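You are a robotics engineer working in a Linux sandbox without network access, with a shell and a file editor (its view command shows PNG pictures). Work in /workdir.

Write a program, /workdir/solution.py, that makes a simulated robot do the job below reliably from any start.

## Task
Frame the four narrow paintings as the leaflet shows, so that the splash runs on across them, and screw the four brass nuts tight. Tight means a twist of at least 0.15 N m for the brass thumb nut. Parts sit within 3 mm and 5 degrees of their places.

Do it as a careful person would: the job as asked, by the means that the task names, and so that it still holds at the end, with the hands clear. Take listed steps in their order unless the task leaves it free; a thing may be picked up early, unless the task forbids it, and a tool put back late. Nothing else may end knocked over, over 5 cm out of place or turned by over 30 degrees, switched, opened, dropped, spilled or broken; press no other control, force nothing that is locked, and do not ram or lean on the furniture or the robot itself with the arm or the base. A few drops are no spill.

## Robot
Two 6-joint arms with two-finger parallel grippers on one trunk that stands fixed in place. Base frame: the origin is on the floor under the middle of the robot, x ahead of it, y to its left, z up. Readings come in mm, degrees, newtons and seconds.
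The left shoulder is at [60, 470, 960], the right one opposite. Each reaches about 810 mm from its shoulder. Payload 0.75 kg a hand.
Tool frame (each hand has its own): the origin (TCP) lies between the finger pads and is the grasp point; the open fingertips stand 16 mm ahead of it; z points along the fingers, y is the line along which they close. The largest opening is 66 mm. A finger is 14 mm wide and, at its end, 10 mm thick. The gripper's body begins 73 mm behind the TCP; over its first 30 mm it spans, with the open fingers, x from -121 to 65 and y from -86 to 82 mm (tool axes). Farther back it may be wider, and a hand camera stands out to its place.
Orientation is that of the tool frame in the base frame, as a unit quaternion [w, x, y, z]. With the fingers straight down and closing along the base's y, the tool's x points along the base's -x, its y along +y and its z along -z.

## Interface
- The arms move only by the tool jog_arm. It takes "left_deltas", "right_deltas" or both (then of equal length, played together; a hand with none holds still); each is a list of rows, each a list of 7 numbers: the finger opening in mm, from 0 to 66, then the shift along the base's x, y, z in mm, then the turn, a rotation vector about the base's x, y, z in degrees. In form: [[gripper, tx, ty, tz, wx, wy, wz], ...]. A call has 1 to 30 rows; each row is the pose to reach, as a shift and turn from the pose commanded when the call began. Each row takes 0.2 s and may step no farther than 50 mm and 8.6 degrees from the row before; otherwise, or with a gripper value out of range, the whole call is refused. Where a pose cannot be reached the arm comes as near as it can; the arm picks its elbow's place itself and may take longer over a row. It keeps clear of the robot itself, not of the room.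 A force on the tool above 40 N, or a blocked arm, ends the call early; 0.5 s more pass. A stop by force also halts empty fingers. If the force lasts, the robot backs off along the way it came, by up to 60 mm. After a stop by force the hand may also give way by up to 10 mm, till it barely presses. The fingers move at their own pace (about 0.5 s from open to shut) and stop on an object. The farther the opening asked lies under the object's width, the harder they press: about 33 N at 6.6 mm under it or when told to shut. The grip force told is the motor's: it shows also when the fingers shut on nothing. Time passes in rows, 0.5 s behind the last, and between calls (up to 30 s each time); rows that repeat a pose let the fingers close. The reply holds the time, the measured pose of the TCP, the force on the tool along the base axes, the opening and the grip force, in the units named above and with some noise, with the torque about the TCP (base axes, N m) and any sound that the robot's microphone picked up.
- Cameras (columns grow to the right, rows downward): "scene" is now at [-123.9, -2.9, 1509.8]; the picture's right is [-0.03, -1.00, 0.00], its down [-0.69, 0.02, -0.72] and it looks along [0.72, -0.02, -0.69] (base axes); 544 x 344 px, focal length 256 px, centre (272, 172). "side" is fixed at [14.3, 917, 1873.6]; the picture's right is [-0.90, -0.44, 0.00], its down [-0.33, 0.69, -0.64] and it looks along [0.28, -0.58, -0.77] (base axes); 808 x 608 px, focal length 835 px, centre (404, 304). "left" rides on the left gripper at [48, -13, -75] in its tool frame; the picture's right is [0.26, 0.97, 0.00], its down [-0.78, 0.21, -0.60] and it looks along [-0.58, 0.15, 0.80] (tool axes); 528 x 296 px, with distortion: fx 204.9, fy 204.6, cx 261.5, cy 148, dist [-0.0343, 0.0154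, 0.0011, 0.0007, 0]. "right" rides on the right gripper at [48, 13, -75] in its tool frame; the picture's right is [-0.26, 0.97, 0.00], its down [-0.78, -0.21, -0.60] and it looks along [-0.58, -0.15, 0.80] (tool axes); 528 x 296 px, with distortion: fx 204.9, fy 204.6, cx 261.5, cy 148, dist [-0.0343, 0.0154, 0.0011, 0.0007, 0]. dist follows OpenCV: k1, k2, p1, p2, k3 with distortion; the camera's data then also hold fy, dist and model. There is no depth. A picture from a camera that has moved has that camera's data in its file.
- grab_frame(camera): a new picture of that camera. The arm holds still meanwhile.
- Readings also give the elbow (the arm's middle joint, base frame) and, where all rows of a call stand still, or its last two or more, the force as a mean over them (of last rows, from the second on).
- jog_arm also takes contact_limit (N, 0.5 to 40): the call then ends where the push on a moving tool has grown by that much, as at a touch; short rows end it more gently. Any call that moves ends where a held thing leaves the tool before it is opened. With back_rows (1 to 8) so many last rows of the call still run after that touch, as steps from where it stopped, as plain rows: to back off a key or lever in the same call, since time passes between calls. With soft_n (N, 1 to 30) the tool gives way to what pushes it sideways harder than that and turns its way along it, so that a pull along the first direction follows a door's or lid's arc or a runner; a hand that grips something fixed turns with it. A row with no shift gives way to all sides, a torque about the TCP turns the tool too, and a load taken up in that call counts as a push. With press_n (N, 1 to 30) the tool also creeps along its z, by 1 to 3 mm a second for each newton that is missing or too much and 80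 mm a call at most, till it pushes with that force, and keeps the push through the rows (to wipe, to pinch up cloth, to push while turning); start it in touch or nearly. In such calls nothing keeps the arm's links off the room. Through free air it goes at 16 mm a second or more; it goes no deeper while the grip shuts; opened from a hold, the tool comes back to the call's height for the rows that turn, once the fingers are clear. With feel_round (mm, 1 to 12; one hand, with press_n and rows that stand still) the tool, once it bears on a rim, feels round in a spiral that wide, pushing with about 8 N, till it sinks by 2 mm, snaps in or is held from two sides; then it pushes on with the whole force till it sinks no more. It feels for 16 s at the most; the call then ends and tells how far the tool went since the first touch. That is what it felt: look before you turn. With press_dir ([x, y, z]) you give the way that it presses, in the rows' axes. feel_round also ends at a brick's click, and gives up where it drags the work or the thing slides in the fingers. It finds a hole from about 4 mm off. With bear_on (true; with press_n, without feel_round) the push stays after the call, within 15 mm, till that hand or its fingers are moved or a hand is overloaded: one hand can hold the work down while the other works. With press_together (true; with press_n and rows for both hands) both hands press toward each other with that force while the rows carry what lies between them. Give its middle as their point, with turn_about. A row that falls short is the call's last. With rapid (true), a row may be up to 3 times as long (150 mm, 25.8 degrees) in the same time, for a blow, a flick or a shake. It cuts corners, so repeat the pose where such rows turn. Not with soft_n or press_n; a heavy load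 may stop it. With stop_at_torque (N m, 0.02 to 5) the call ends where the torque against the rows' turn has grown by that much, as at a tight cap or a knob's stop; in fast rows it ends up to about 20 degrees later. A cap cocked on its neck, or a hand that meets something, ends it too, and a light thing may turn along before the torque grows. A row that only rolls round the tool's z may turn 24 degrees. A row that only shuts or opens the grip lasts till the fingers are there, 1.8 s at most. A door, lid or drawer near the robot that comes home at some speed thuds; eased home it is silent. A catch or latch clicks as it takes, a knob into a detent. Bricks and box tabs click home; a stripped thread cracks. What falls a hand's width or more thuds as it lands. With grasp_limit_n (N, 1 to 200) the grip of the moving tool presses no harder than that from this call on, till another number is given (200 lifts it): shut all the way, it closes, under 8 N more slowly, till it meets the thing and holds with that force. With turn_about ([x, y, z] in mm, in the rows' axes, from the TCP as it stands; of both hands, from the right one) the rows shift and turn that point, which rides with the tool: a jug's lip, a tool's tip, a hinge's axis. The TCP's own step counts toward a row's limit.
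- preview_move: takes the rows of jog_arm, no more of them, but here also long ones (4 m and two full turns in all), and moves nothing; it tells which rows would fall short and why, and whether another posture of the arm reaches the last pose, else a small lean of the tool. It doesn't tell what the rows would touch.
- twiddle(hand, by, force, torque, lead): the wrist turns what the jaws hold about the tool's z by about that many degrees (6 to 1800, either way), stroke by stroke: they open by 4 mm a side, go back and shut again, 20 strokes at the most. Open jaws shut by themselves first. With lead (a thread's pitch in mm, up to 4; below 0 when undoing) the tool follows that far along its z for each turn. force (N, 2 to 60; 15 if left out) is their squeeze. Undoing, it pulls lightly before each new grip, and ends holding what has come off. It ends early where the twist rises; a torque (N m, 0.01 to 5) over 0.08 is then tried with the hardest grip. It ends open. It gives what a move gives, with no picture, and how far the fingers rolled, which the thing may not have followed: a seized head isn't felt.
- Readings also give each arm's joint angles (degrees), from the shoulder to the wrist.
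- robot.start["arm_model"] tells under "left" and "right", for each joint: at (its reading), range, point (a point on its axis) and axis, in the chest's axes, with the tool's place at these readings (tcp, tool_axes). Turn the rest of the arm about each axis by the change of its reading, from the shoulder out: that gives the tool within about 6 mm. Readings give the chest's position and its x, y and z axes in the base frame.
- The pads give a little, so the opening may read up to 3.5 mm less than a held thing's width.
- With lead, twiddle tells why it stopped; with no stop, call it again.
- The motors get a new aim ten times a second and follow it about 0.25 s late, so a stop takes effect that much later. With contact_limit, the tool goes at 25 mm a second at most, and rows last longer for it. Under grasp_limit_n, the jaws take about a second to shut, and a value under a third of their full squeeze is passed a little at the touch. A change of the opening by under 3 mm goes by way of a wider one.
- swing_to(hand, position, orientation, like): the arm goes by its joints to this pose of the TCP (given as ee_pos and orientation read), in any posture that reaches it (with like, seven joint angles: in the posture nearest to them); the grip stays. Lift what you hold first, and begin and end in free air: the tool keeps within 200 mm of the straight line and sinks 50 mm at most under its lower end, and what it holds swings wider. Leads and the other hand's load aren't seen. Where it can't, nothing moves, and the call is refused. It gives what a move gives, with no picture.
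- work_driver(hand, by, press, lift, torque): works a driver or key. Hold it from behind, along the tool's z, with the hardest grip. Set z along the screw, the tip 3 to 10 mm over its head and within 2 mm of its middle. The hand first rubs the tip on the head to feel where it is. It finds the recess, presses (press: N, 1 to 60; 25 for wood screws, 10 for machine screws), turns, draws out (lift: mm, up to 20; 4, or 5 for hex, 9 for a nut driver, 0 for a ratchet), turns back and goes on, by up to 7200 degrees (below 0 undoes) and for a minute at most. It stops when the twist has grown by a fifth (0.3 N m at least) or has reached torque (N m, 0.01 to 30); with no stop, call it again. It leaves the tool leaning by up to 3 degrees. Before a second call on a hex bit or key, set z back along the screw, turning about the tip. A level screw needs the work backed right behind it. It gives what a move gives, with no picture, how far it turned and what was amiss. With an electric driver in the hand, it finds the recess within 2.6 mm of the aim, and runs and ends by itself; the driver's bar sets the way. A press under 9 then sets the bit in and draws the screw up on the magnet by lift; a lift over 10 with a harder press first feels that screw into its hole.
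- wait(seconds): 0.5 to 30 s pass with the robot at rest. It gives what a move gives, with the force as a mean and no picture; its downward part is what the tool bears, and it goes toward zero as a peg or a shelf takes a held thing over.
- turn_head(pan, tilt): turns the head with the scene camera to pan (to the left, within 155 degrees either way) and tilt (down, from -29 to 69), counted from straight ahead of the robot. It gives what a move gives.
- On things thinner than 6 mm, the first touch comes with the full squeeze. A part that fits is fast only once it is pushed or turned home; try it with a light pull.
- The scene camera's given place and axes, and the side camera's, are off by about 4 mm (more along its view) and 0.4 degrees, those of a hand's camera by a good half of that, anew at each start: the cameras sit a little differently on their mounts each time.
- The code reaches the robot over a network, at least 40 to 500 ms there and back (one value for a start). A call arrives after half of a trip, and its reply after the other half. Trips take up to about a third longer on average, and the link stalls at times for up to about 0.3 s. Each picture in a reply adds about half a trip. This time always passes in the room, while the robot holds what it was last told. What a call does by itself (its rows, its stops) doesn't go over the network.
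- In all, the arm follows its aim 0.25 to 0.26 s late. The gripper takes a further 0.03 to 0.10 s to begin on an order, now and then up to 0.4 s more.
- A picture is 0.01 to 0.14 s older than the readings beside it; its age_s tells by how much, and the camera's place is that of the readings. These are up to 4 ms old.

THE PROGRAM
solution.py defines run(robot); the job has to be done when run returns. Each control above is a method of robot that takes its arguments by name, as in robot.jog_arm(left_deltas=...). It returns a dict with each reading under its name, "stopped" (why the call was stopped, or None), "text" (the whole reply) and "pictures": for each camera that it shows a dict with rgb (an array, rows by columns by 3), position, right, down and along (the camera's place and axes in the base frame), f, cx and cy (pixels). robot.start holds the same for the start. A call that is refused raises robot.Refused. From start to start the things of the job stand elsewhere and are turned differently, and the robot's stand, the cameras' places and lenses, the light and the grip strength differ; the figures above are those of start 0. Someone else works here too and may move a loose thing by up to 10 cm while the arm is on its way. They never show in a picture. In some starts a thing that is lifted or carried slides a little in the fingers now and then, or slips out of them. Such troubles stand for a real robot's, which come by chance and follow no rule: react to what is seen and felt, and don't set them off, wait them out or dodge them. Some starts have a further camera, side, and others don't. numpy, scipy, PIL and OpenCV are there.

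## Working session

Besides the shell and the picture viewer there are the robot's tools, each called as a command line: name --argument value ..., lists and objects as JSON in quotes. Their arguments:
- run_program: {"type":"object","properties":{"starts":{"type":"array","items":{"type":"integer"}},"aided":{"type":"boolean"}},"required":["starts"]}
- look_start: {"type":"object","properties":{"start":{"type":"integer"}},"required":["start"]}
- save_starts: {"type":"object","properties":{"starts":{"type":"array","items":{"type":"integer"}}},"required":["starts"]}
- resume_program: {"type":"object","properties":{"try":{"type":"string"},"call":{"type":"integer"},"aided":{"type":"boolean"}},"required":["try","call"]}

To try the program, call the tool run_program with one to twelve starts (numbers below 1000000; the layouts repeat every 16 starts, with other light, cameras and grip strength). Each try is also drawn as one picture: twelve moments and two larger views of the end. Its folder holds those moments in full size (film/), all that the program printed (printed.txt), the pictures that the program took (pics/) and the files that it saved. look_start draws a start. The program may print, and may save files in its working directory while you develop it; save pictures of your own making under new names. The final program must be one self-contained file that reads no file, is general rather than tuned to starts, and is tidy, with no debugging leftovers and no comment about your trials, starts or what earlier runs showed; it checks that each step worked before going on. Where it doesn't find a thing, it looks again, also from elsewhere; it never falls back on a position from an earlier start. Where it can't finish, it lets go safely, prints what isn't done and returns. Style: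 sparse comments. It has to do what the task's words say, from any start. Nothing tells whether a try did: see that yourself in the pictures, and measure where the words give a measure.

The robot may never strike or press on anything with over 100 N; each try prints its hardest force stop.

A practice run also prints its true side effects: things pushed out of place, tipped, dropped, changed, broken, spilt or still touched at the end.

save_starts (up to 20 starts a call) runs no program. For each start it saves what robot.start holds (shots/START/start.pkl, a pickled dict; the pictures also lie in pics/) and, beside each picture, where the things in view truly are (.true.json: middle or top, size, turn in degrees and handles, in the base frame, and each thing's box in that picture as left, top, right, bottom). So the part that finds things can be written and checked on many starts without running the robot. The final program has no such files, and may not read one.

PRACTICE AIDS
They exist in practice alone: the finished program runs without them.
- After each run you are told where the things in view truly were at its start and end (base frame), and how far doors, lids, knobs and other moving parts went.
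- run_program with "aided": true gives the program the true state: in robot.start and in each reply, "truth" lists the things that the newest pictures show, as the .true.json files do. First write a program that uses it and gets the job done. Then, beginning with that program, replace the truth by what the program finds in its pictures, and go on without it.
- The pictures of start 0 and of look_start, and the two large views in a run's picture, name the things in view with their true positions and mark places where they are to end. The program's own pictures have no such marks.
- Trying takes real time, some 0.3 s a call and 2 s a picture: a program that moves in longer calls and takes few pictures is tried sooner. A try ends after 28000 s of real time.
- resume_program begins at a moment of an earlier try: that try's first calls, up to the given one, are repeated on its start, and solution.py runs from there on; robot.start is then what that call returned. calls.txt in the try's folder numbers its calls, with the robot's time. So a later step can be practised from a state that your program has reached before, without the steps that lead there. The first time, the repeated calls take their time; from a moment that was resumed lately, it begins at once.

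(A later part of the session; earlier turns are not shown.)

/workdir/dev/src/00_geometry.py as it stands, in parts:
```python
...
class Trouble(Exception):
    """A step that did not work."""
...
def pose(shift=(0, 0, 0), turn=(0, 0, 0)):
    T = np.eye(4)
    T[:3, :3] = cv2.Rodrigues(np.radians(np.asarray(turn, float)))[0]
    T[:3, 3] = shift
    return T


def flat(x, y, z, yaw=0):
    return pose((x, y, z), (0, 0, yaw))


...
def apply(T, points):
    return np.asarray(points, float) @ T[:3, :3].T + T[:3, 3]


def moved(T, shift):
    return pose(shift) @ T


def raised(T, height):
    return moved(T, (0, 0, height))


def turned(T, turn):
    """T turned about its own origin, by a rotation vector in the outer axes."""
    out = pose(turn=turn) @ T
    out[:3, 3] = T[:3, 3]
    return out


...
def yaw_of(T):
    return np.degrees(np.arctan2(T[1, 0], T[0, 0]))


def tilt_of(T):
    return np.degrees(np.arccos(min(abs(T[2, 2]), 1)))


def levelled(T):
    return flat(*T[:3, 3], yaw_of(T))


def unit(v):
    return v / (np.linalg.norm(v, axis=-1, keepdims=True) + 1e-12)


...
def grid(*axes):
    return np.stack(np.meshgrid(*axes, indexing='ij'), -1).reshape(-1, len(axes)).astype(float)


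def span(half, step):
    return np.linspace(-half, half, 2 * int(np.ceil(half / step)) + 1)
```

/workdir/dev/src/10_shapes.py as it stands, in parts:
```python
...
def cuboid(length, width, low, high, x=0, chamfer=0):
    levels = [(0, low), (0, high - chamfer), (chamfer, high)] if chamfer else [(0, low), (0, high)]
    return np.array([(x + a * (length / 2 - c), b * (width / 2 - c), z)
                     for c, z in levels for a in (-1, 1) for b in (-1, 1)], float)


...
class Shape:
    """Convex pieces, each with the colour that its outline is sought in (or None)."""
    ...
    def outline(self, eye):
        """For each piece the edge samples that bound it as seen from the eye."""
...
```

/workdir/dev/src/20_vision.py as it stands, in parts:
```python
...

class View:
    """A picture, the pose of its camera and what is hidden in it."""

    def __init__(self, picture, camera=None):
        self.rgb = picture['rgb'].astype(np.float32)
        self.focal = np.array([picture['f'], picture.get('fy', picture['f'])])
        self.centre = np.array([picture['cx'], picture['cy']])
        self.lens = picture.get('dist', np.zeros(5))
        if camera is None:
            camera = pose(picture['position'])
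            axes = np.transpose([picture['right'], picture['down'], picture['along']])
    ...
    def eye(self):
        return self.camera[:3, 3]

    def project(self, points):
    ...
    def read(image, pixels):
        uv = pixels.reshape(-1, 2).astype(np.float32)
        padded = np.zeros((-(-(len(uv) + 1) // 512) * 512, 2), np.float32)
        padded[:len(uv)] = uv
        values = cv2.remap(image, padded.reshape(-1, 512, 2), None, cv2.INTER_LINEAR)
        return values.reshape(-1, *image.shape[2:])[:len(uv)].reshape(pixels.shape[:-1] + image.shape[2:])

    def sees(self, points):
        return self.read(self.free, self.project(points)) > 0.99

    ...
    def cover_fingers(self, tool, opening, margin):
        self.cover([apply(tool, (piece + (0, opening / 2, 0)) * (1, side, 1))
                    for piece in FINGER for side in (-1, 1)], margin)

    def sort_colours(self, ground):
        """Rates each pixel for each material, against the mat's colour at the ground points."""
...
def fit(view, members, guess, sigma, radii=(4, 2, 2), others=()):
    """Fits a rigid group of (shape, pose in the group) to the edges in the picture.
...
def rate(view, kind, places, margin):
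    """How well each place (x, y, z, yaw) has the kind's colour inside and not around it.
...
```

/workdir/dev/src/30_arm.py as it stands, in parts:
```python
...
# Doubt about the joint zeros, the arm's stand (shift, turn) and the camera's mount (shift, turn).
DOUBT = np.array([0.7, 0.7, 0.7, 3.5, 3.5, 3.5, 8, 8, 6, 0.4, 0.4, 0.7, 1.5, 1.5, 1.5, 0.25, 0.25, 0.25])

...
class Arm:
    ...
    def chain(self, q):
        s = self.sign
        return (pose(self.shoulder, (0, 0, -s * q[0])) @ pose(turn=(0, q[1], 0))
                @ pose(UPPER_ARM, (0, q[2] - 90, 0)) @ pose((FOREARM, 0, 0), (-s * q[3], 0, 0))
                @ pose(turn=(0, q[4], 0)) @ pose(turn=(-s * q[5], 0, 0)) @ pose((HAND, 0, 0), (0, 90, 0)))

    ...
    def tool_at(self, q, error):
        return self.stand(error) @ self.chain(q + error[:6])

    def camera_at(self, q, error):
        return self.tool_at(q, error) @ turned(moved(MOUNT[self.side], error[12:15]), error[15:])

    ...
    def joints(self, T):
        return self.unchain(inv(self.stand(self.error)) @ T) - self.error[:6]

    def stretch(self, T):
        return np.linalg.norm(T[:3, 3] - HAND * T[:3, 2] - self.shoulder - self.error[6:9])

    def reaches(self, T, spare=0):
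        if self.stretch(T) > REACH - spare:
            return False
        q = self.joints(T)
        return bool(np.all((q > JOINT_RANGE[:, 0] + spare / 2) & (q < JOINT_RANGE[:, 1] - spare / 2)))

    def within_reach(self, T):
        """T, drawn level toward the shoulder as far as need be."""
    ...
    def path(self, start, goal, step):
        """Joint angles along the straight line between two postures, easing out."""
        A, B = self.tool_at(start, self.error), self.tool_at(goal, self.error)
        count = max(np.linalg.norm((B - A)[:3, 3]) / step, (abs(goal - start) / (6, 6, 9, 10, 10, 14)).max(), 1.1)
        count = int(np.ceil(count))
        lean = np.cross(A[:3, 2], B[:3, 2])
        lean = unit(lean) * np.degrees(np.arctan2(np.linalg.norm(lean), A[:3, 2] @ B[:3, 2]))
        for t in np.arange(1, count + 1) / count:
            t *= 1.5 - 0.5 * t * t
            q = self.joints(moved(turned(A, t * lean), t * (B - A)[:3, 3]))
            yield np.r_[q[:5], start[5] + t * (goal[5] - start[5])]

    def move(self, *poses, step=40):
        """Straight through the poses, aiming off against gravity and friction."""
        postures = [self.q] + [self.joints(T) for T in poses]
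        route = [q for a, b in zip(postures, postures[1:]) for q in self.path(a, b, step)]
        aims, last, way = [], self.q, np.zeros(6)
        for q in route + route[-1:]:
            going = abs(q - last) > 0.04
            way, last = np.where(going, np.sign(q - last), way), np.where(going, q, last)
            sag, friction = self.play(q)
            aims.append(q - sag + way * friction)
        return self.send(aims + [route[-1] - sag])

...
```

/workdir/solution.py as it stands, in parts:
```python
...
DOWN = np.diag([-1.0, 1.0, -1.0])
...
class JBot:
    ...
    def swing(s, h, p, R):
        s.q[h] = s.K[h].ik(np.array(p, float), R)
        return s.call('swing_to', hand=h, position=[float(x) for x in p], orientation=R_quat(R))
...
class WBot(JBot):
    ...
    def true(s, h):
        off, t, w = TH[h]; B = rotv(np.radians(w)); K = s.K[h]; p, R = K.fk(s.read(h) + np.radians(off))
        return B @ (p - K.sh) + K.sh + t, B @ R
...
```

```bash
cd /workdir/dev
python - <<'E'
s=open('src/20_vision.py').read()
s=s.replace('''

class View:''','''FINGERTIP = Shape((np.array([(3.6 + s * x, y, z) for x, thick, z in ((5, 1, 15.7), (13.2, 15, -20))
                             for y in (0.2, thick) for s in (-1, 1)]), 'dark'),
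                  (cuboid(30, 40, -30, -20, x=3.6), None))


class View:''',1)
s+='''def climb(view, kind, place, steps, margin):
    """Improves a place step by step; steps are (mm, degrees)."""
    for shift, turn in steps:
        turns = span(turn, turn) if kind != 'nut' else [0]
        trials = place + grid(span(2 * shift, shift), span(2 * shift, shift), [0], turns)
        score, seen = rate(view, kind, trials, margin)
        level = score >= score.max() - 0.01
        place = trials[level].mean(0)
    return place, score.max(), seen[level].mean()


'''
open('src/20_vision.py','w').write(s)
E
cat > src/40_calibrate.py <<'E'
# ---------------------------------------------------------------- calibration

# Yaw of the hand, its lean (about x, about y) and the camera's distance, for the left arm.
SIGHTINGS = [(-50, (0, 0), 330), (0, (0, 0), 230), (60, (-10, 0), 300), (125, (-15, -10), 240),
             (125, (5, -20), 200), (-60, (-25, 5), 170), (-130, (0, -15), 250), (-175, (-15, -10), 200)]


def leaning(arm, T, lean):
    """T turned so that the wrist comes toward the shoulder."""
    back = unit((arm.shoulder - T[:3, 3])[:2])
    return turned(T, lean * np.array([-back[1], back[0], 0]))


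def sighting(arm, target, yaw, lean, distance):
    """A pose from which the free upper part of the hand's picture shows the target."""
    sight = MOUNT[arm.side] @ np.r_[distance * unit(np.array([0, -0.3, 1])), 1]
    T = turned(flat(*target, yaw) @ DOWN, (*lean, 0))
    for extra in range(0, 21, 5):
        trial = leaning(arm, T, extra) @ pose(-sight[:3])
        if arm.stretch(trial) < REACH - 15:
            break
    return arm.within_reach(raised(trial, max(0, target[2] + 110 - trial[2, 3])))


def whitening(found, noise):
    covariance = np.linalg.inv(found.information + 1e-4 * np.eye(6)) + np.diag(np.square(noise))
    return np.linalg.cholesky(np.linalg.inv(covariance)).T


class Calibration:
    """Fits an arm's error to what its camera saw of the board and of its own fingers."""

    def __init__(self, arm, board):
        self.arm, self.board, self.terms = arm, board, []

    def add_fingers(self, view):
        arm, half = self.arm, self.arm.opening / 2
        tips = [(FINGERTIP, pose((0, half, 0))), (FINGERTIP, flat(7.2, -half, 0, 180))]
        found = fit(view, tips, arm.tool, [2, 2, 2, 0.3, 0.3, 0.3], (10, 5, 2, 2))
        if found.match > 0.5:
            seen, q, W = inv(view.camera) @ found.pose, arm.q, whitening(found, [0.25] * 3 + [0.5] * 3)
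            self.add(lambda e: W @ gap(seen, inv(arm.camera_at(q, e)) @ arm.tool_at(q, e)))
        return found.match > 0.5

    def add_board(self, view, first):
        arm = self.arm
        guess = self.rough_board(view) if first else self.board
        found = fit(view, [(BOARD, np.eye(4))], guess, [15, 15, 15, 3, 3, 3], (14, 8, 4, 2, 2))
        good = found.match > 0.65 and found.seen > 250
        if good:
            seen, q, W = inv(view.camera) @ found.pose, arm.q, whitening(found, [0.3] * 3 + [0.08] * 3)
            self.add(lambda e: W @ gap(seen, inv(arm.camera_at(q, e)) @ self.board))
        return good

    def rough_board(self, view):
        """Tries the wrist's zeros in steps; gives the board as the present calibration would see it."""
        arm, assumed = self.arm, view.camera
        places = np.r_[self.board[:3, 3], yaw_of(self.board)] + grid(span(8, 8), span(8, 8), [0], [0])
        best = (-np.inf, None)
        for zeros in grid(*[span(7.5, 2.5)] * 3):
            view.camera = arm.camera_at(arm.q, arm.error + np.r_[0, 0, 0, zeros, np.zeros(12)])
            score = rate(view, 'board', places, 6)[0] + rate(view, 'board', places, 15)[0]
            if score.max() > best[0]:
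                best = (score.max(), inv(view.camera) @ flat(*places[score.argmax()]))
        view.camera = assumed
        return assumed @ best[1]

    def add(self, term):
        self.terms.append(term)
        misses = lambda e: np.concatenate([e / DOUBT] + [term(e) for term in self.terms])
        result = least_squares(misses, self.arm.error, loss='soft_l1', f_scale=2, x_scale=DOUBT, max_nfev=15)
        self.arm.error = result.x
        self.spread = np.sqrt(np.mean(result.fun[len(DOUBT):] ** 2))


E
cat > src/60_job.py <<'E'
# ---------------------------------------------------------------- the job

class Job:
    def __init__(self, robot):
        self.robot = robot
        self.arms = [Arm(robot, side) for side in ('left', 'right')]
        self.board = None
        self.mat = np.array([(300, -300), (600, 300)])

    # ------------------------------------------------------------ looking

    def ground(self):
        return grid(np.arange(*self.mat[:, 0], 8) + 4, np.arange(*self.mat[:, 1], 8) + 4, [MAT_TOP])

    def look(self, arm):
        view = arm.look()
        view.sort_colours(self.ground())
        return view

    def overview(self):
        view = View(self.robot.grab_frame(camera='scene')['pictures']['scene'])
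        view.sort_colours(self.ground())
        return view

    def rest_pose(self, arm):
        return flat(250, 570 * arm.sign, 960) @ DOWN

    def find_board(self, view):
        places = grid(np.arange(300, 620, 15), span(300, 15), [MAT_TOP], np.arange(-90, 90, 10))
        best = places[rate(view, 'board', places, 18)[0].argmax()]
        place, score, _ = climb(view, 'board', best, [(6, 4), (3, 2), (1.5, 1)], 7)
        found = fit(view, [(BOARD, np.eye(4))], flat(*place), [5, 5, 0.1, 0.01, 0.01, 2], (2, 2))
        if score < 0.5 or found.match < 0.4:
            raise Trouble('the backboard was not found')
        return levelled(found.pose)

    def calibrate(self, arm):
        calibration, count = Calibration(arm, self.board), 0
        arm.move(flat(400, 430 * arm.sign, 900, -60 * arm.sign) @ DOWN)
        view = View(self.robot.grab_frame(camera=arm.side)['pictures'][arm.side], arm.camera_at(arm.q, arm.error))
        view.sort_colours(self.ground())
        calibration.add_fingers(view)
        for yaw, lean, distance in SIGHTINGS:
            target = apply(self.board, (0, 40 * arm.sign, 0))
            T = sighting(arm, target, yaw * arm.sign, (lean[0] * arm.sign, lean[1]), distance)
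            if arm.reaches(T):
                arm.move(T)
                count += calibration.add_board(self.look(arm), first=not count)
        if count < 4 or calibration.spread > 2:
            raise Trouble(f'the {arm.side} arm could not be calibrated')
        arm.move(self.rest_pose(arm))

    def prepare(self):
        for arm in self.arms:
            arm.swing(self.rest_pose(arm))
        self.robot.turn_head(pan=0, tilt=50)
        self.board = self.find_board(self.overview())
        self.mat = self.board[:2, 3] + MAT
        for arm in self.arms:
            self.calibrate(arm)


E
cat > hooks.py <<'E'
# ======== dev hooks (not part of the final program)
import pickle, time, traceback
np.set_printoptions(precision=2, suppress=True, linewidth=200)
LOG = []
def note(*a):
    with open('notes.txt', 'a') as f: print('[%d %.0f]' % (SPY.n, SPY.t), *a, file=f)
class Spy:
    def __init__(s, robot): s.robot, s.start, s.Refused, s.n, s.t, s.truth, s.pic = robot, robot.start, robot.Refused, 0, 0, {}, None
    def __getattr__(s, name):
        def call(**kw):
            r = getattr(s.robot, name)(**kw); s.n += 1; s.t = r.get('time', s.t)
            if name == 'grab_frame': s.pic = r['pictures'][kw['camera']]; s.truth = r.get('truth')
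            else: LOG.append((s.n, name, kw, {k: v for k, v in r.items() if k not in ('pictures', 'truth')}))
            if r.get('stopped') or 'out of reach' in r.get('text', ''): note('STOP', name, r.get('stopped'), r['text'][:200])
            return r
        return call
def wrap(owner, name, after):
    old = owner[name] if isinstance(owner, dict) else getattr(owner, name)
    def new(*a, **k):
        r = old(*a, **k); after(r, *a, **k); return r
    owner.__setitem__(name, new) if isinstance(owner, dict) else setattr(owner, name, new)
VIEWS = []
def keep(view, job, arm=None):
    view.n = SPY.n
    VIEWS.append(dict(n=SPY.n, pic={k: v for k, v in SPY.pic.items() if k != 'rgb'}, camera=view.camera.copy(), truth=SPY.truth, side=arm and arm.side,
                      tool=arm and arm.tool, opening=arm and arm.opening, q=arm and arm.q, mat=job.mat, board=job.board, tag=getattr(job, 'tag', None),
                      parts=[(p.kind, p.pose.copy(), p.state) for p in getattr(job, 'parts', [])]))
wrap(Job, 'look', keep); wrap(Job, 'overview', keep)
FITS = []
def keepfit(r, view, members, guess, sigma, radii=None, others=()):
    names = {id(v): k for k, v in SHAPES.items()}
    FITS.append(dict(n=SPY.n, members=[(names.get(id(s), 'tip'), p) for s, p in members], guess=guess, sigma=sigma, radii=radii, pose=r.pose, camera=view.camera.copy(),
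                     others=[(names.get(id(s), 'tip'), p) for s, p in others], match=r.match, seen=r.seen))
    note('  fit', names.get(id(members[0][0]), 'tip'), 'match %.2f seen %d' % (r.match, r.seen), 'd', gap(guess, r.pose))
wrap(globals(), 'fit', keepfit)
wrap(Job, 'calibrate', lambda r, job, arm: note('cal', arm.side, arm.error))
wrap(Calibration, 'add', lambda r, c, t: note('  spread %.2f' % c.spread))
MOVES = []
wrap(Arm, 'move', lambda r, arm, *p, **k: MOVES.append(dict(n=SPY.n, side=arm.side, goal=p[-1], got=arm.tool, want=arm.joints(p[-1]), q=arm.q)))
def dev_run(robot, body):
    global SPY
    SPY = Spy(robot); t = time.time()
    try: body(SPY)
    except Exception: note(traceback.format_exc()); print(traceback.format_exc()[-600:])
    finally:
        pickle.dump(dict(log=LOG, views=VIEWS, fits=FITS, moves=MOVES), open('log.pkl', 'wb'))
        print('calls', SPY.n, 'sim %.0f real %.0f' % (SPY.t, time.time() - t))
E
cat > build.sh <<'E'
#!/bin/bash
# build.sh            -> final program;  build.sh X.py -> dev build with hooks and dev/X.py
cd /workdir
if [ -z "$1" ]; then cat dev/src/*.py > solution.py; else cat dev/src/*.py dev/hooks.py dev/$1 > solution.py; fi
python -m py_compile solution.py && wc -l solution.py
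E
chmod +x build.sh
cat > lib.py <<'E'
import glob,pickle,json,sys,os
from PIL import Image
exec(''.join(open(f).read() for f in sorted(glob.glob('/workdir/dev/src/*.py'))))
np.set_printoptions(precision=2,suppress=True,linewidth=200)
sys.path.insert(0,'/workdir/dev'); from mont import mont
KIND={'frame backboard':'board','mounting block':'block','narrow painting':'painting','long frame rail':'long rail','short frame rail':'short rail','brass thumb nut':'nut'}
def rundir(n): return glob.glob('/workdir/runs/%03d_*'%n)[0]
def load(n): return pickle.load(open(rundir(n)+'/log.pkl','rb'))
def view_of(n,v):
    pic=dict(v['pic']); pic['rgb']=np.array(Image.open(rundir(n)+'/pics/%03d_%s.png'%(v['n'],v['side'] or 'scene')).convert('RGB'))
    w=View(pic,v['camera'].copy())
    if v['side']: w.cover_fingers(v['tool'],v['opening'],4)
    m=v['mat']; w.sort_colours(grid(np.arange(*m[:,0],8)+4,np.arange(*m[:,1],8)+4,[MAT_TOP])); return w
def draw(w,items,scale=2,gamma=.8):
    a=cv2.resize((255*(w.rgb/255)**gamma).astype(np.uint8),None,fx=scale,fy=scale,interpolation=cv2.INTER_CUBIC)
    for kind,T,col in items:
        sh=SHAPES.get(kind,FINGERTIP)
        for k,e in sh.outline(apply(inv(T),w.eye)):
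            P=apply(T,e[:,:3])
            for u in w.project(P[w.sees(P)]): cv2.circle(a,tuple(int(x) for x in np.round((u+.5)*scale-.5)),0 if scale<2 else 1,col,-1)
    return Image.fromarray(a)
def things(s):
    th={}
    for f in glob.glob(f'/workdir/shots/{s%16}/pics/*.true.json'):
        for t in json.load(open(f))['things']: th[(t['name'],tuple(t['centre']))]=t
    return list(th.values())
E
cat > p_data.py <<'E'
KIND={'frame backboard':'board','mounting block':'block','narrow painting':'painting','long frame rail':'long rail','short frame rail':'short rail','brass thumb nut':'nut'}
def body(robot):
    job = Job(robot); job.prepare(); job.overview()
    T = robot.truth; T = T['things'] if isinstance(T, dict) else T
    note([(t['name'], t['centre']) for t in T if 'board' in t['name']], job.board[:3,3])
    for arm in job.arms:
        for i, t in enumerate(sorted(T, key=lambda t: t['centre'][0])):
            k = KIND[t['name']]; c = t['centre']
            if k == 'board' or (c[1] > 0) != (arm.sign > 0): continue
            yaw = t['yaw'] + 90 * (k == 'painting')
            if k == 'nut': yaw = 40 * i
            c = [c[0], c[1], t['foot_top_z'][1]]
            opts = [arm.within_reach(flat(*c, yaw + f) @ DOWN @ pose((25, 0, -100))) for f in (0, 180)]
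            opts = sorted([o for o in opts if arm.reaches(o)], key=lambda o: abs(arm.joints(o)[5]))
            if not opts: continue
            arm.grip = min(66, SHAPES[k].width + 18); job.tag = (k, 'look')
            arm.move(opts[0]); job.look(arm)
            if i % 3 == 0:
                job.tag = (k, 'low'); arm.move(arm.within_reach(opts[0] @ pose((-25, 0, 68)))); job.look(arm); arm.move(opts[0])
        arm.move(job.rest_pose(arm))
    job.overview()
def run(robot): dev_run(robot, body)
E
./build.sh p_data.py; cd /workdir; python - <<'E'
exec(open('dev/lib.py').read())
import time
class R: pass
for s in (0,5,13):
    r=R(); r.start=pickle.load(open(f'shots/{s}/start.pkl','rb')); j=Job(r)
    v=View(r.start['pictures']['scene']); v.sort_colours(j.ground()); t=time.time()
    try: b=j.find_board(v); print(b[:3,3],yaw_of(b),time.time()-t,[t['centre'] for t in things(s) if 'board' in t['name']])
    except Trouble as e: print(e); continue
    a=j.arms[0]
    for yaw,lean,d in SIGHTINGS:
        T=sighting(a,apply(b,(0,40,0)),yaw,lean,d); print('  ',T[:3,3],'%.0f'%tilt_of(T),a.reaches(T),a.joints(T).round())
E
```

```text
758 solution.py
[395.86  48.48 746.  ] 0.041517649057865445 0.525334358215332 [[403.0, 45.0, 765.0]]
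   [344.08 124.91 981.19] 0 True [51. 18. 80. -0. 81.  1.]
   [367.64  81.01 887.19] 0 True [52. 32. 76. -0. 72. 52.]
   [381.96  73.99 958.73] 10 True [ 48.  27.  72.   7.  74. 107.]
   [394.02 107.52 898.88] 18 True [ 46.  21.  95.   4.  46. 169.]
   [371.    66.44 856.  ] 21 True [  60.   34.   82.  -23.   60. -164.]
   [396.78 129.97 856.  ] 25 True [ 36.  26.  97.  31.  50. -43.]
   [369.2  121.05 904.5 ] 15 True [ 54.  20.  94. -14.  58. -70.]
   [394.11 124.17 856.  ] 18 True [  44.   23.  101.    6.   39. -135.]
[412.13  -2.77 746.  ] 0.5290729181561936 0.2791473865509033 [[403.0, -5.0, 765.0]]
   [360.01  73.66 981.19] 0 True [53. 29. 63. -0. 88.  3.]
   [383.57  29.76 887.2 ] 0 True [54. 44. 56. -0. 81. 54.]
   [397.89  22.75 958.74] 10 True [ 51.  38.  52.   6.  82. 110.]
   [409.94  56.28 898.89] 18 False [ 49.  29.  81.   3.  52. 173.]
   [386.93  15.2  856.  ] 21 True [  61.   44.   63.  -21.   68. -166.]
   [412.71  78.72 856.  ] 25 True [ 40.  34.  84.  28.  53. -36.]
   [385.13  69.8  904.51] 15 True [ 56.  30.  79. -14.  64. -69.]
   [410.04  72.92 856.  ] 18 True [  48.   31.   88.    4.   44. -130.]
[450.43  48.63 746.  ] 0.2634837420409031 0.2855229377746582 [[453.0, 45.0, 765.0]]
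   [398.5  125.06 981.19] 0 True [46. 26. 69.  0. 86. -4.]
   [422.06  81.17 887.19] 0 True [47. 40. 62. -0. 78. 47.]
   [436.38  74.15 958.74] 10 True [ 44.  35.  58.   7.  80. 103.]
   [448.43 107.68 898.88] 18 True [ 41.  28.  84.   6.  51. 163.]
   [425.42  66.6  856.  ] 21 False [  55.   39.   72.  -22.   62. -171.]
   [451.2  130.13 856.  ] 25 True [ 32.  34.  84.  29.  56. -43.]
   [423.61 121.2  904.5 ] 15 True [ 48.  26.  84. -13.  60. -76.]
   [448.53 124.32 856.  ] 18 True [  40.   29.   90.    7.   44. -140.]
```

```bash
cd /workdir/dev; sed -i 's/(125, (-15, -10), 240)/(115, (-15, -10), 240)/; s/(125, (5, -20), 200)/(105, (5, -20), 200)/; s/grid(span(8, 8), span(8, 8), \[0\], \[0\])/grid(span(16, 8), span(16, 8), [0], [0])/' src/40_calibrate.py; sed -i 's/3.5, 8, 8, 6, 0.4/3.5, 10, 10, 6, 0.4/' src/30_arm.py; ./build.sh p_data.py
```

```text
758 solution.py
```

run_program --starts '[0,1,2]' --aided true

```text
start 0: the program ran to its end; ended at 71 s after 39 calls; force stops 0; side effects: none; picture: runs/009_start0/film.png
truly, at the start (base frame, mm): frame backboard middle [403.0, 45.0, 765.0], turned -90.0 degrees; mounting block middle [295.0, -216.0, 753.0], turned -82.0 degrees; narrow painting middle [489.0, 320.0, 754.0], turned 0.0 degrees; mounting block middle [381.0, -210.0, 753.0], turned -90.0 degrees; narrow painting middle [323.0, 320.0, 754.0], turned -180.0 degrees; mounting block middle [447.0, -501.0, 747.0], turned 19.0 degrees; narrow painting middle [626.0, 417.0, 754.0], turned 103.0 degrees; mounting block middle [497.0, -229.0, 753.0], turned -126.0 degrees; narrow painting middle [406.0, 320.0, 754.0], turned 0.0 degrees; long frame rail middle [552.0, 45.0, 758.0], turned -90.0 degrees; short frame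 rail middle [423.0, -318.0, 758.0], turned 0.0 degrees; long frame rail middle [602.0, 45.0, 758.0], turned -90.0 degrees; short frame rail middle [423.0, -370.0, 758.0], turned 0.0 degrees; brass thumb nut middle [321.0, 426.0, 754.0], turned -93.0 degrees; brass thumb nut middle [391.0, 488.0, 754.0], turned -97.0 degrees; brass thumb nut middle [545.0, 535.0, 748.0], turned -91.0 degrees
truly, at the end (base frame, mm): frame backboard middle [403.0, 45.0, 765.0], turned -90.0 degrees; mounting block middle [295.0, -216.0, 753.0], turned -82.0 degrees; narrow painting middle [489.0, 320.0, 754.0], turned 0.0 degrees; mounting block middle [381.0, -210.0, 753.0], turned -90.0 degrees; narrow painting middle [323.0, 320.0, 754.0], turned -180.0 degrees; mounting block middle [447.0, -501.0, 747.0], turned 19.0 degrees; narrow painting middle [626.0, 417.0, 754.0], turned 103.0 degrees; mounting block middle [497.0, -229.0, 753.0], turned -126.0 degrees; narrow painting middle [406.0, 320.0, 754.0], turned 0.0 degrees; long frame rail middle [552.0, 45.0, 758.0], turned -90.0 degrees; short frame rail middle [423.0, -318.0, 758.0], turned 0.0 degrees; long frame rail middle [602.0, 45.0, 758.0], turned -90.0 degrees; short frame rail middle [423.0, -370.0, 758.0], turned 0.0 degrees; brass thumb nut middle [321.0, 426.0, 754.0], turned -93.0 degrees; brass thumb nut middle [391.0, 488.0, 754.0], turned -97.0 degrees; brass thumb nut middle [545.0, 535.0, 748.0], turned -91.0 degrees
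^^^^^^^^^^^^^^^
  File "solution.py", line 502, in send
    self.take(self.robot.jog_arm(**{self.side + '_deltas': rows}, rapid=True, **options))
              ~~~~~~~~~~~~~~~~~~^^^^^^^^^^^^^^^^^^^^^^^^^^^^^^^^^^^^^^^^^^^^^^^^^^^^^^^^
  File "solution.py", line 700, in call
    r = getattr(s.robot, name)(**kw); s.n += 1; s.t = r.get('time', s.t)
    return self._answer()
           ~~~~~~~~~~~~^^
Refused: row 1 steps farther than a row can; nothing moved

calls 38 sim 69 real 108

start 1: the program ran to its end; ended at 29 s after 18 calls; force stops 0; side effects: none; picture: runs/009_start1/film.png
truly, at the start (base frame, mm): frame backboard middle [403.0, -5.0, 765.0], turned -90.0 degrees; mounting block middle [313.0, -260.0, 753.0], turned -90.0 degrees; narrow painting middle [489.0, 270.0, 754.0], turned 0.0 degrees; mounting block middle [428.0, -320.0, 753.0], turned 2.0 degrees; narrow painting middle [301.0, 248.0, 754.0], turned -12.0 degrees; mounting block middle [459.0, -510.0, 751.0], turned -121.0 degrees; narrow painting middle [630.0, 299.0, 754.0], turned -152.0 degrees; mounting block middle [584.0, -256.0, 753.0], turned 119.0 degrees; narrow painting middle [406.0, 270.0, 754.0], turned 0.0 degrees; long frame rail middle [552.0, -5.0, 758.0], turned -90.0 degrees; short frame rail middle [423.0, -368.0, 758.0], turned 0.0 degrees; long frame rail middle [602.0, -5.0, 758.0], turned -90.0 degrees; short frame rail middle [423.0, -420.0, 758.0], turned 0.0 degrees; brass thumb nut middle [629.0, 415.0, 754.0], turned -162.0 degrees; brass thumb nut middle [419.0, 471.0, 748.0], turned -59.0 degrees; brass thumb nut middle [369.0, 470.0, 748.0], turned 47.0 degrees
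truly, at the end (base frame, mm): frame backboard middle [403.0, -5.0, 765.0], turned -90.0 degrees; mounting block middle [313.0, -260.0, 753.0], turned -90.0 degrees; narrow painting middle [489.0, 270.0, 754.0], turned 0.0 degrees; mounting block middle [428.0, -320.0, 753.0], turned 2.0 degrees; narrow painting middle [301.0, 248.0, 754.0], turned -12.0 degrees; mounting block middle [459.0, -510.0, 751.0], turned -121.0 degrees; narrow painting middle [630.0, 299.0, 754.0], turned -152.0 degrees; mounting block middle [584.0, -256.0, 753.0], turned 119.0 degrees; narrow painting middle [406.0, 270.0, 754.0], turned 0.0 degrees; long frame rail middle [552.0, -5.0, 758.0], turned -90.0 degrees; short frame rail middle [423.0, -368.0, 758.0], turned 0.0 degrees; long frame rail middle [602.0, -5.0, 758.0], turned -90.0 degrees; short frame rail middle [423.0, -420.0, 758.0], turned 0.0 degrees; brass thumb nut middle [629.0, 415.0, 754.0], turned -162.0 degrees; brass thumb nut middle [419.0, 471.0, 748.0], turned -59.0 degrees; brass thumb nut middle [369.0, 470.0, 748.0], turned 47.0 degrees
^^^^^^^^^^^^^^^
  File "solution.py", line 502, in send
    self.take(self.robot.jog_arm(**{self.side + '_deltas': rows}, rapid=True, **options))
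              ~~~~~~~~~~~~~~~~~~^^^^^^^^^^^^^^^^^^^^^^^^^^^^^^^^^^^^^^^^^^^^^^^^^^^^^^^^
  File "solution.py", line 700, in call
    r = getattr(s.robot, name)(**kw); s.n += 1; s.t = r.get('time', s.t)
    return self._answer()
           ~~~~~~~~~~~~^^
Refused: row 1 steps farther than a row can; nothing moved

calls 17 sim 28 real 46

start 2: the program ran to its end; ended at 31 s after 18 calls; force stops 0; side effects: none; picture: runs/009_start2/film.png
truly, at the start (base frame, mm): frame backboard middle [403.0, -5.0, 765.0], turned -90.0 degrees; mounting block middle [348.0, -528.0, 747.0], turned -135.0 degrees; narrow painting middle [595.0, 405.0, 754.0], turned -86.0 degrees; mounting block middle [322.0, -255.0, 753.0], turned -49.0 degrees; narrow painting middle [299.0, 280.0, 754.0], turned -171.0 degrees; mounting block middle [490.0, -237.0, 753.0], turned -117.0 degrees; narrow painting middle [642.0, 317.0, 753.0], turned -90.0 degrees; mounting block middle [618.0, -277.0, 753.0], turned 163.0 degrees; narrow painting middle [393.0, 244.0, 754.0], turned -171.0 degrees; long frame rail middle [552.0, -5.0, 758.0], turned -90.0 degrees; short frame rail middle [423.0, -368.0, 758.0], turned 0.0 degrees; long frame rail middle [602.0, -5.0, 758.0], turned -90.0 degrees; short frame rail middle [423.0, -420.0, 758.0], turned 0.0 degrees; brass thumb nut middle [366.0, 507.0, 748.0], turned 110.0 degrees; brass thumb nut middle [561.0, 253.0, 754.0], turned 95.0 degrees; brass thumb nut middle [379.0, 454.0, 751.0], turned -13.0 degrees
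truly, at the end (base frame, mm): frame backboard middle [403.0, -5.0, 765.0], turned -90.0 degrees; mounting block middle [348.0, -528.0, 747.0], turned -135.0 degrees; narrow painting middle [595.0, 405.0, 754.0], turned -86.0 degrees; mounting block middle [322.0, -255.0, 753.0], turned -49.0 degrees; narrow painting middle [299.0, 280.0, 754.0], turned -171.0 degrees; mounting block middle [490.0, -237.0, 753.0], turned -117.0 degrees; narrow painting middle [642.0, 317.0, 753.0], turned -90.0 degrees; mounting block middle [618.0, -277.0, 753.0], turned 163.0 degrees; narrow painting middle [393.0, 244.0, 754.0], turned -171.0 degrees; long frame rail middle [552.0, -5.0, 758.0], turned -90.0 degrees; short frame rail middle [423.0, -368.0, 758.0], turned 0.0 degrees; long frame rail middle [602.0, -5.0, 758.0], turned -90.0 degrees; short frame rail middle [423.0, -420.0, 758.0], turned 0.0 degrees; brass thumb nut middle [366.0, 507.0, 748.0], turned 110.0 degrees; brass thumb nut middle [561.0, 253.0, 754.0], turned 95.0 degrees; brass thumb nut middle [379.0, 454.0, 751.0], turned -13.0 degrees
^^^^^^^^^^^^^^^
  File "solution.py", line 502, in send
    self.take(self.robot.jog_arm(**{self.side + '_deltas': rows}, rapid=True, **options))
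              ~~~~~~~~~~~~~~~~~~^^^^^^^^^^^^^^^^^^^^^^^^^^^^^^^^^^^^^^^^^^^^^^^^^^^^^^^^
  File "solution.py", line 700, in call
    r = getattr(s.robot, name)(**kw); s.n += 1; s.t = r.get('time', s.t)
    return self._answer()
           ~~~~~~~~~~~~^^
Refused: row 1 steps farther than a row can; nothing moved

calls 17 sim 30 real 49
```

```bash
cd /workdir/runs; ls; cat 009*/notes.txt
```

```text
002_start0
003_start0
004_start0
005_start1
006_start2
007_start0
008_start0
009_start0
009_start1
009_start2
[4 6]   fit board match 0.99 seen 317 d [ 3.64  1.11 -0.   -0.    0.   -0.12]
[6 10]   fit tip match 0.95 seen 109 d [-1.39  0.84  0.84 -0.07  0.09  0.12]
[6 10]   spread 0.17
[8 13]   fit board match 1.00 seen 493 d [ 2.08  3.66  1.12 -0.49  0.44 -2.74]
[8 13]   spread 0.22
[10 19]   fit board match 0.99 seen 512 d [ 0.49 -0.94  1.36 -0.2   0.52  0.1 ]
[10 19]   spread 0.21
[12 22]   fit board match 0.99 seen 440 d [ 1.08  0.18  0.08 -0.09 -0.06 -0.01]
[12 22]   spread 0.24
[14 25]   fit board match 0.98 seen 514 d [ 0.12  0.04 -0.01 -0.11  0.13  0.01]
[14 25]   spread 0.24
[17 30]   fit board match 0.99 seen 576 d [ 0.88 -0.18 -0.14  0.01 -0.39  0.13]
[17 30]   spread 0.30
[19 34]   fit board match 0.99 seen 554 d [ 0.13 -0.02 -0.02 -0.11 -0.04 -0.03]
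[19 34]   spread 0.30
[21 37]   fit board match 0.99 seen 582 d [ 0.13 -0.4   0.35 -0.07 -0.   -0.03]
[21 37]   spread 0.35
[23 42] cal left [  0.97   0.28  -0.11  -5.63  -1.81  -0.29 -12.4   -0.61  -0.53   0.11  -0.29  -0.97   1.53  -0.6   -0.57   0.12  -0.23  -0.01]
[25 44]   fit tip match 1.00 seen 133 d [-2.5  -0.83 -0.63  0.02  0.16 -0.03]
[25 44]   spread 0.16
[27 48]   fit board match 0.99 seen 537 d [-2.84 -0.26  2.74  0.38 -2.99  1.88]
[27 48]   spread 3.92
[29 55]   fit board match 0.98 seen 548 d [-1.93  0.4  -1.4  -0.12 -1.26  2.2 ]
[29 55]   spread 0.20
[31 58]   fit board match 1.00 seen 455 d [ 0.06  0.88  0.21 -0.   -0.33 -0.09]
[31 58]   spread 0.26
[33 60]   fit board match 0.99 seen 531 d [ 0.15 -0.13  0.05 -0.18 -0.1  -0.02]
[33 60]   spread 0.27
[35 63]   fit board match 0.98 seen 520 d [-0.14  0.83 -0.02  0.06  0.09  0.06]
[35 63]   spread 0.35
[38 69]   fit board match 0.95 seen 591 d [ 0.43 -0.44 -0.06 -0.04  0.06 -0.11]
[38 69]   spread 0.35
[38 69] Traceback (most recent call last):
  File "solution.py", line 732, in dev_run
    try: body(SPY)
         ~~~~^^^^^
  File "solution.py", line 739, in body
    job = Job(robot); job.prepare(); job.overview()
                      ~~~~~~~~~~~^^
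  File "solution.py", line 687, in prepare
    self.calibrate(arm)
    ~~~~~~~~~~~~~~^^^^^
  File "solution.py", line 709, in new
    r = old(*a, **k); after(r, *a, **k); return r
  File "solution.py", line 674, in calibrate
    arm.move(T)
    ~~~~~~~~^^^
  File "solution.py", line 709, in new
    r = old(*a, **k); after(r, *a, **k); return r
  File "solution.py", line 530, in move
    return self.send(aims + [route[-1] - sag])
           ~~~~~~~~~^^^^^^^^^^^^^^^^^^^^^^^^^^
  File "solution.py", line 502, in send
    self.take(self.robot.jog_arm(**{self.side + '_deltas': rows}, rapid=True, **options))
              ~~~~~~~~~~~~~~~~~~^^^^^^^^^^^^^^^^^^^^^^^^^^^^^^^^^^^^^^^^^^^^^^^^^^^^^^^^
  File "solution.py", line 700, in call
    r = getattr(s.robot, name)(**kw); s.n += 1; s.t = r.get('time', s.t)
    return self._answer()
           ~~~~~~~~~~~~^^
Refused: row 1 steps farther than a row can; nothing moved

[4 6]   fit board match 0.98 seen 256 d [ 3.21 -0.47 -0.    0.    0.   -0.15]
[6 9]   fit tip match 1.00 seen 129 d [-6.39  1.25  5.56 -0.02  0.1   0.11]
[6 9]   spread 0.45
[8 12]   fit board match 1.00 seen 504 d [ 1.55  2.38 -0.7  -1.15  1.79 -2.13]
[8 12]   spread 1.19
[10 18]   fit board match 1.00 seen 542 d [ 3.85  1.28  1.83 -0.72  1.    0.02]
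[10 18]   spread 0.30
[12 20]   fit board match 1.00 seen 445 d [ 0.14 -0.22  0.47 -0.25 -0.16 -0.01]
[12 20]   spread 0.32
[14 23]   fit board match 0.98 seen 531 d [-0.45  0.16  0.31 -0.07 -0.1   0.1 ]
[14 23]   spread 0.33
[17 28]   fit board match 0.97 seen 578 d [ 0.71  0.4   0.33  0.04 -0.28  0.25]
[17 28]   spread 0.34
[17 28] Traceback (most recent call last):
  File "solution.py", line 732, in dev_run
    try: body(SPY)
         ~~~~^^^^^
  File "solution.py", line 739, in body
    job = Job(robot); job.prepare(); job.overview()
                      ~~~~~~~~~~~^^
  File "solution.py", line 687, in prepare
    self.calibrate(arm)
    ~~~~~~~~~~~~~~^^^^^
  File "solution.py", line 709, in new
    r = old(*a, **k); after(r, *a, **k); return r
  File "solution.py", line 674, in calibrate
    arm.move(T)
    ~~~~~~~~^^^
  File "solution.py", line 709, in new
    r = old(*a, **k); after(r, *a, **k); return r
  File "solution.py", line 530, in move
    return self.send(aims + [route[-1] - sag])
           ~~~~~~~~~^^^^^^^^^^^^^^^^^^^^^^^^^^
  File "solution.py", line 502, in send
    self.take(self.robot.jog_arm(**{self.side + '_deltas': rows}, rapid=True, **options))
              ~~~~~~~~~~~~~~~~~~^^^^^^^^^^^^^^^^^^^^^^^^^^^^^^^^^^^^^^^^^^^^^^^^^^^^^^^^
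  File "solution.py", line 700, in call
    r = getattr(s.robot, name)(**kw); s.n += 1; s.t = r.get('time', s.t)
    return self._answer()
           ~~~~~~~~~~~~^^
Refused: row 1 steps farther than a row can; nothing moved

[4 6]   fit board match 0.98 seen 312 d [ 2.79  0.38 -0.01  0.    0.    0.25]
[6 9]   fit tip match 1.00 seen 123 d [-0.05 -0.37 -3.66  0.02  0.08 -0.05]
[6 9]   spread 0.20
[8 13]   fit board match 1.00 seen 521 d [-0.61  0.29  0.58 -0.15 -2.12 -0.71]
[8 13]   spread 0.19
[10 18]   fit board match 0.99 seen 501 d [-1.63 -1.39  0.16 -0.15 -0.29 -0.11]
[10 18]   spread 0.16
[12 21]   fit board match 1.00 seen 449 d [-0.27 -0.71  0.1  -0.06 -0.09  0.09]
[12 21]   spread 0.23
[14 24]   fit board match 0.99 seen 524 d [ 0.77  0.68 -0.26  0.39 -0.12 -0.  ]
[14 24]   spread 0.48
[17 30]   fit board match 0.97 seen 579 d [-1.01  0.21 -0.66  0.06  0.01 -0.12]
[17 30]   spread 0.51
[17 30] Traceback (most recent call last):
  File "solution.py", line 732, in dev_run
    try: body(SPY)
         ~~~~^^^^^
  File "solution.py", line 739, in body
    job = Job(robot); job.prepare(); job.overview()
                      ~~~~~~~~~~~^^
  File "solution.py", line 687, in prepare
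    self.calibrate(arm)
    ~~~~~~~~~~~~~~^^^^^
  File "solution.py", line 709, in new
    r = old(*a, **k); after(r, *a, **k); return r
  File "solution.py", line 674, in calibrate
    arm.move(T)
    ~~~~~~~~^^^
  File "solution.py", line 709, in new
    r = old(*a, **k); after(r, *a, **k); return r
  File "solution.py", line 530, in move
    return self.send(aims + [route[-1] - sag])
           ~~~~~~~~~^^^^^^^^^^^^^^^^^^^^^^^^^^
  File "solution.py", line 502, in send
    self.take(self.robot.jog_arm(**{self.side + '_deltas': rows}, rapid=True, **options))
              ~~~~~~~~~~~~~~~~~~^^^^^^^^^^^^^^^^^^^^^^^^^^^^^^^^^^^^^^^^^^^^^^^^^^^^^^^^
  File "solution.py", line 700, in call
    r = getattr(s.robot, name)(**kw); s.n += 1; s.t = r.get('time', s.t)
    return self._answer()
           ~~~~~~~~~~~~^^
Refused: row 1 steps farther than a row can; nothing moved
```

```bash
cd /workdir/dev; python - <<'E'
s=open('src/30_arm.py').read()
a=s.index("        count = max(np.linalg.norm((B - A)"); b=s.index("    def move(")
s=s[:a]+'''        shift, lean = (B - A)[:3, 3], np.cross(A[:3, 2], B[:3, 2])
        lean = unit(lean) * np.degrees(np.arctan2(np.linalg.norm(lean), A[:3, 2] @ B[:3, 2]))
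        least = max(np.linalg.norm(shift) / step, (abs(goal - start) / (6, 6, 9, 10, 10, 14)).max(), 2)
        for count in itertools.count(int(np.ceil(least))):
            route = [start]
            for t in np.arange(1, count + 1) / count:
                t *= 1.5 - 0.5 * t * t
                q = self.joints(moved(turned(A, t * lean), t * shift))
                route.append(np.r_[q[:5], start[5] + t * (goal[5] - start[5])])
            turns = [np.linalg.norm(gap(self.chain(a), self.chain(b))[3:]) for a, b in zip(route, route[1:])]
            if max(turns) < 22 or count > 60:
                return route[1:]

'''+s[b:]
s=s.replace('1.5, 1.5, 1.5, 0.25','3, 2, 3, 0.25')
open('src/30_arm.py','w').write(s)
s=open('src/40_calibrate.py').read()
s=s.replace("[2, 2, 2, 0.3, 0.3, 0.3], (10, 5, 2, 2)","[3, 2, 3, 0.3, 0.3, 0.3], (16, 10, 5, 2, 2)")
open('src/40_calibrate.py','w').write(s)
s=open('lib.py').read()
s=s.replace("def rundir(n): return glob.glob('/workdir/runs/%03d_*'%n)[0]","def rundir(n): return '/workdir/runs/%03d_start%d'%n")
open('lib.py','w').write(s)
s=open('hooks.py').read()
s=s.replace("print(traceback.format_exc()[-600:])","print(traceback.format_exc()[-200:])")
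open('hooks.py','w').write(s)
E
./build.sh p_data.py; cd ..; python - <<'E'
exec(open('dev/lib.py').read())
for s in range(16): print(s,[t['centre'][:2] for t in things(s) if 'board' in t['name']][0],[(KIND[t['name']],t['tilt']) for t in things(s) if t['tilt']>1])
E
```

```text
762 solution.py
0 [403.0, 45.0] []
1 [403.0, -5.0] [('block', 3)]
2 [403.0, -5.0] [('painting', 4), ('nut', 22)]
3 [403.0, -55.0] [('painting', 3), ('nut', 31)]
4 [403.0, -5.0] [('painting', 3)]
5 [403.0, -5.0] [('painting', 4)]
6 [403.0, -5.0] [('short rail', 12), ('nut', 24)]
7 [403.0, -55.0] []
8 [403.0, -105.0] [('painting', 3)]
9 [403.0, -5.0] [('short rail', 8)]
10 [403.0, -5.0] [('painting', 5)]
11 [403.0, 95.0] [('short rail', 9), ('nut', 23)]
12 [403.0, -105.0] []
13 [453.0, 45.0] [('painting', 3), ('short rail', 3)]
14 [403.0, -5.0] [('nut', 24)]
15 [403.0, 45.0] []
```

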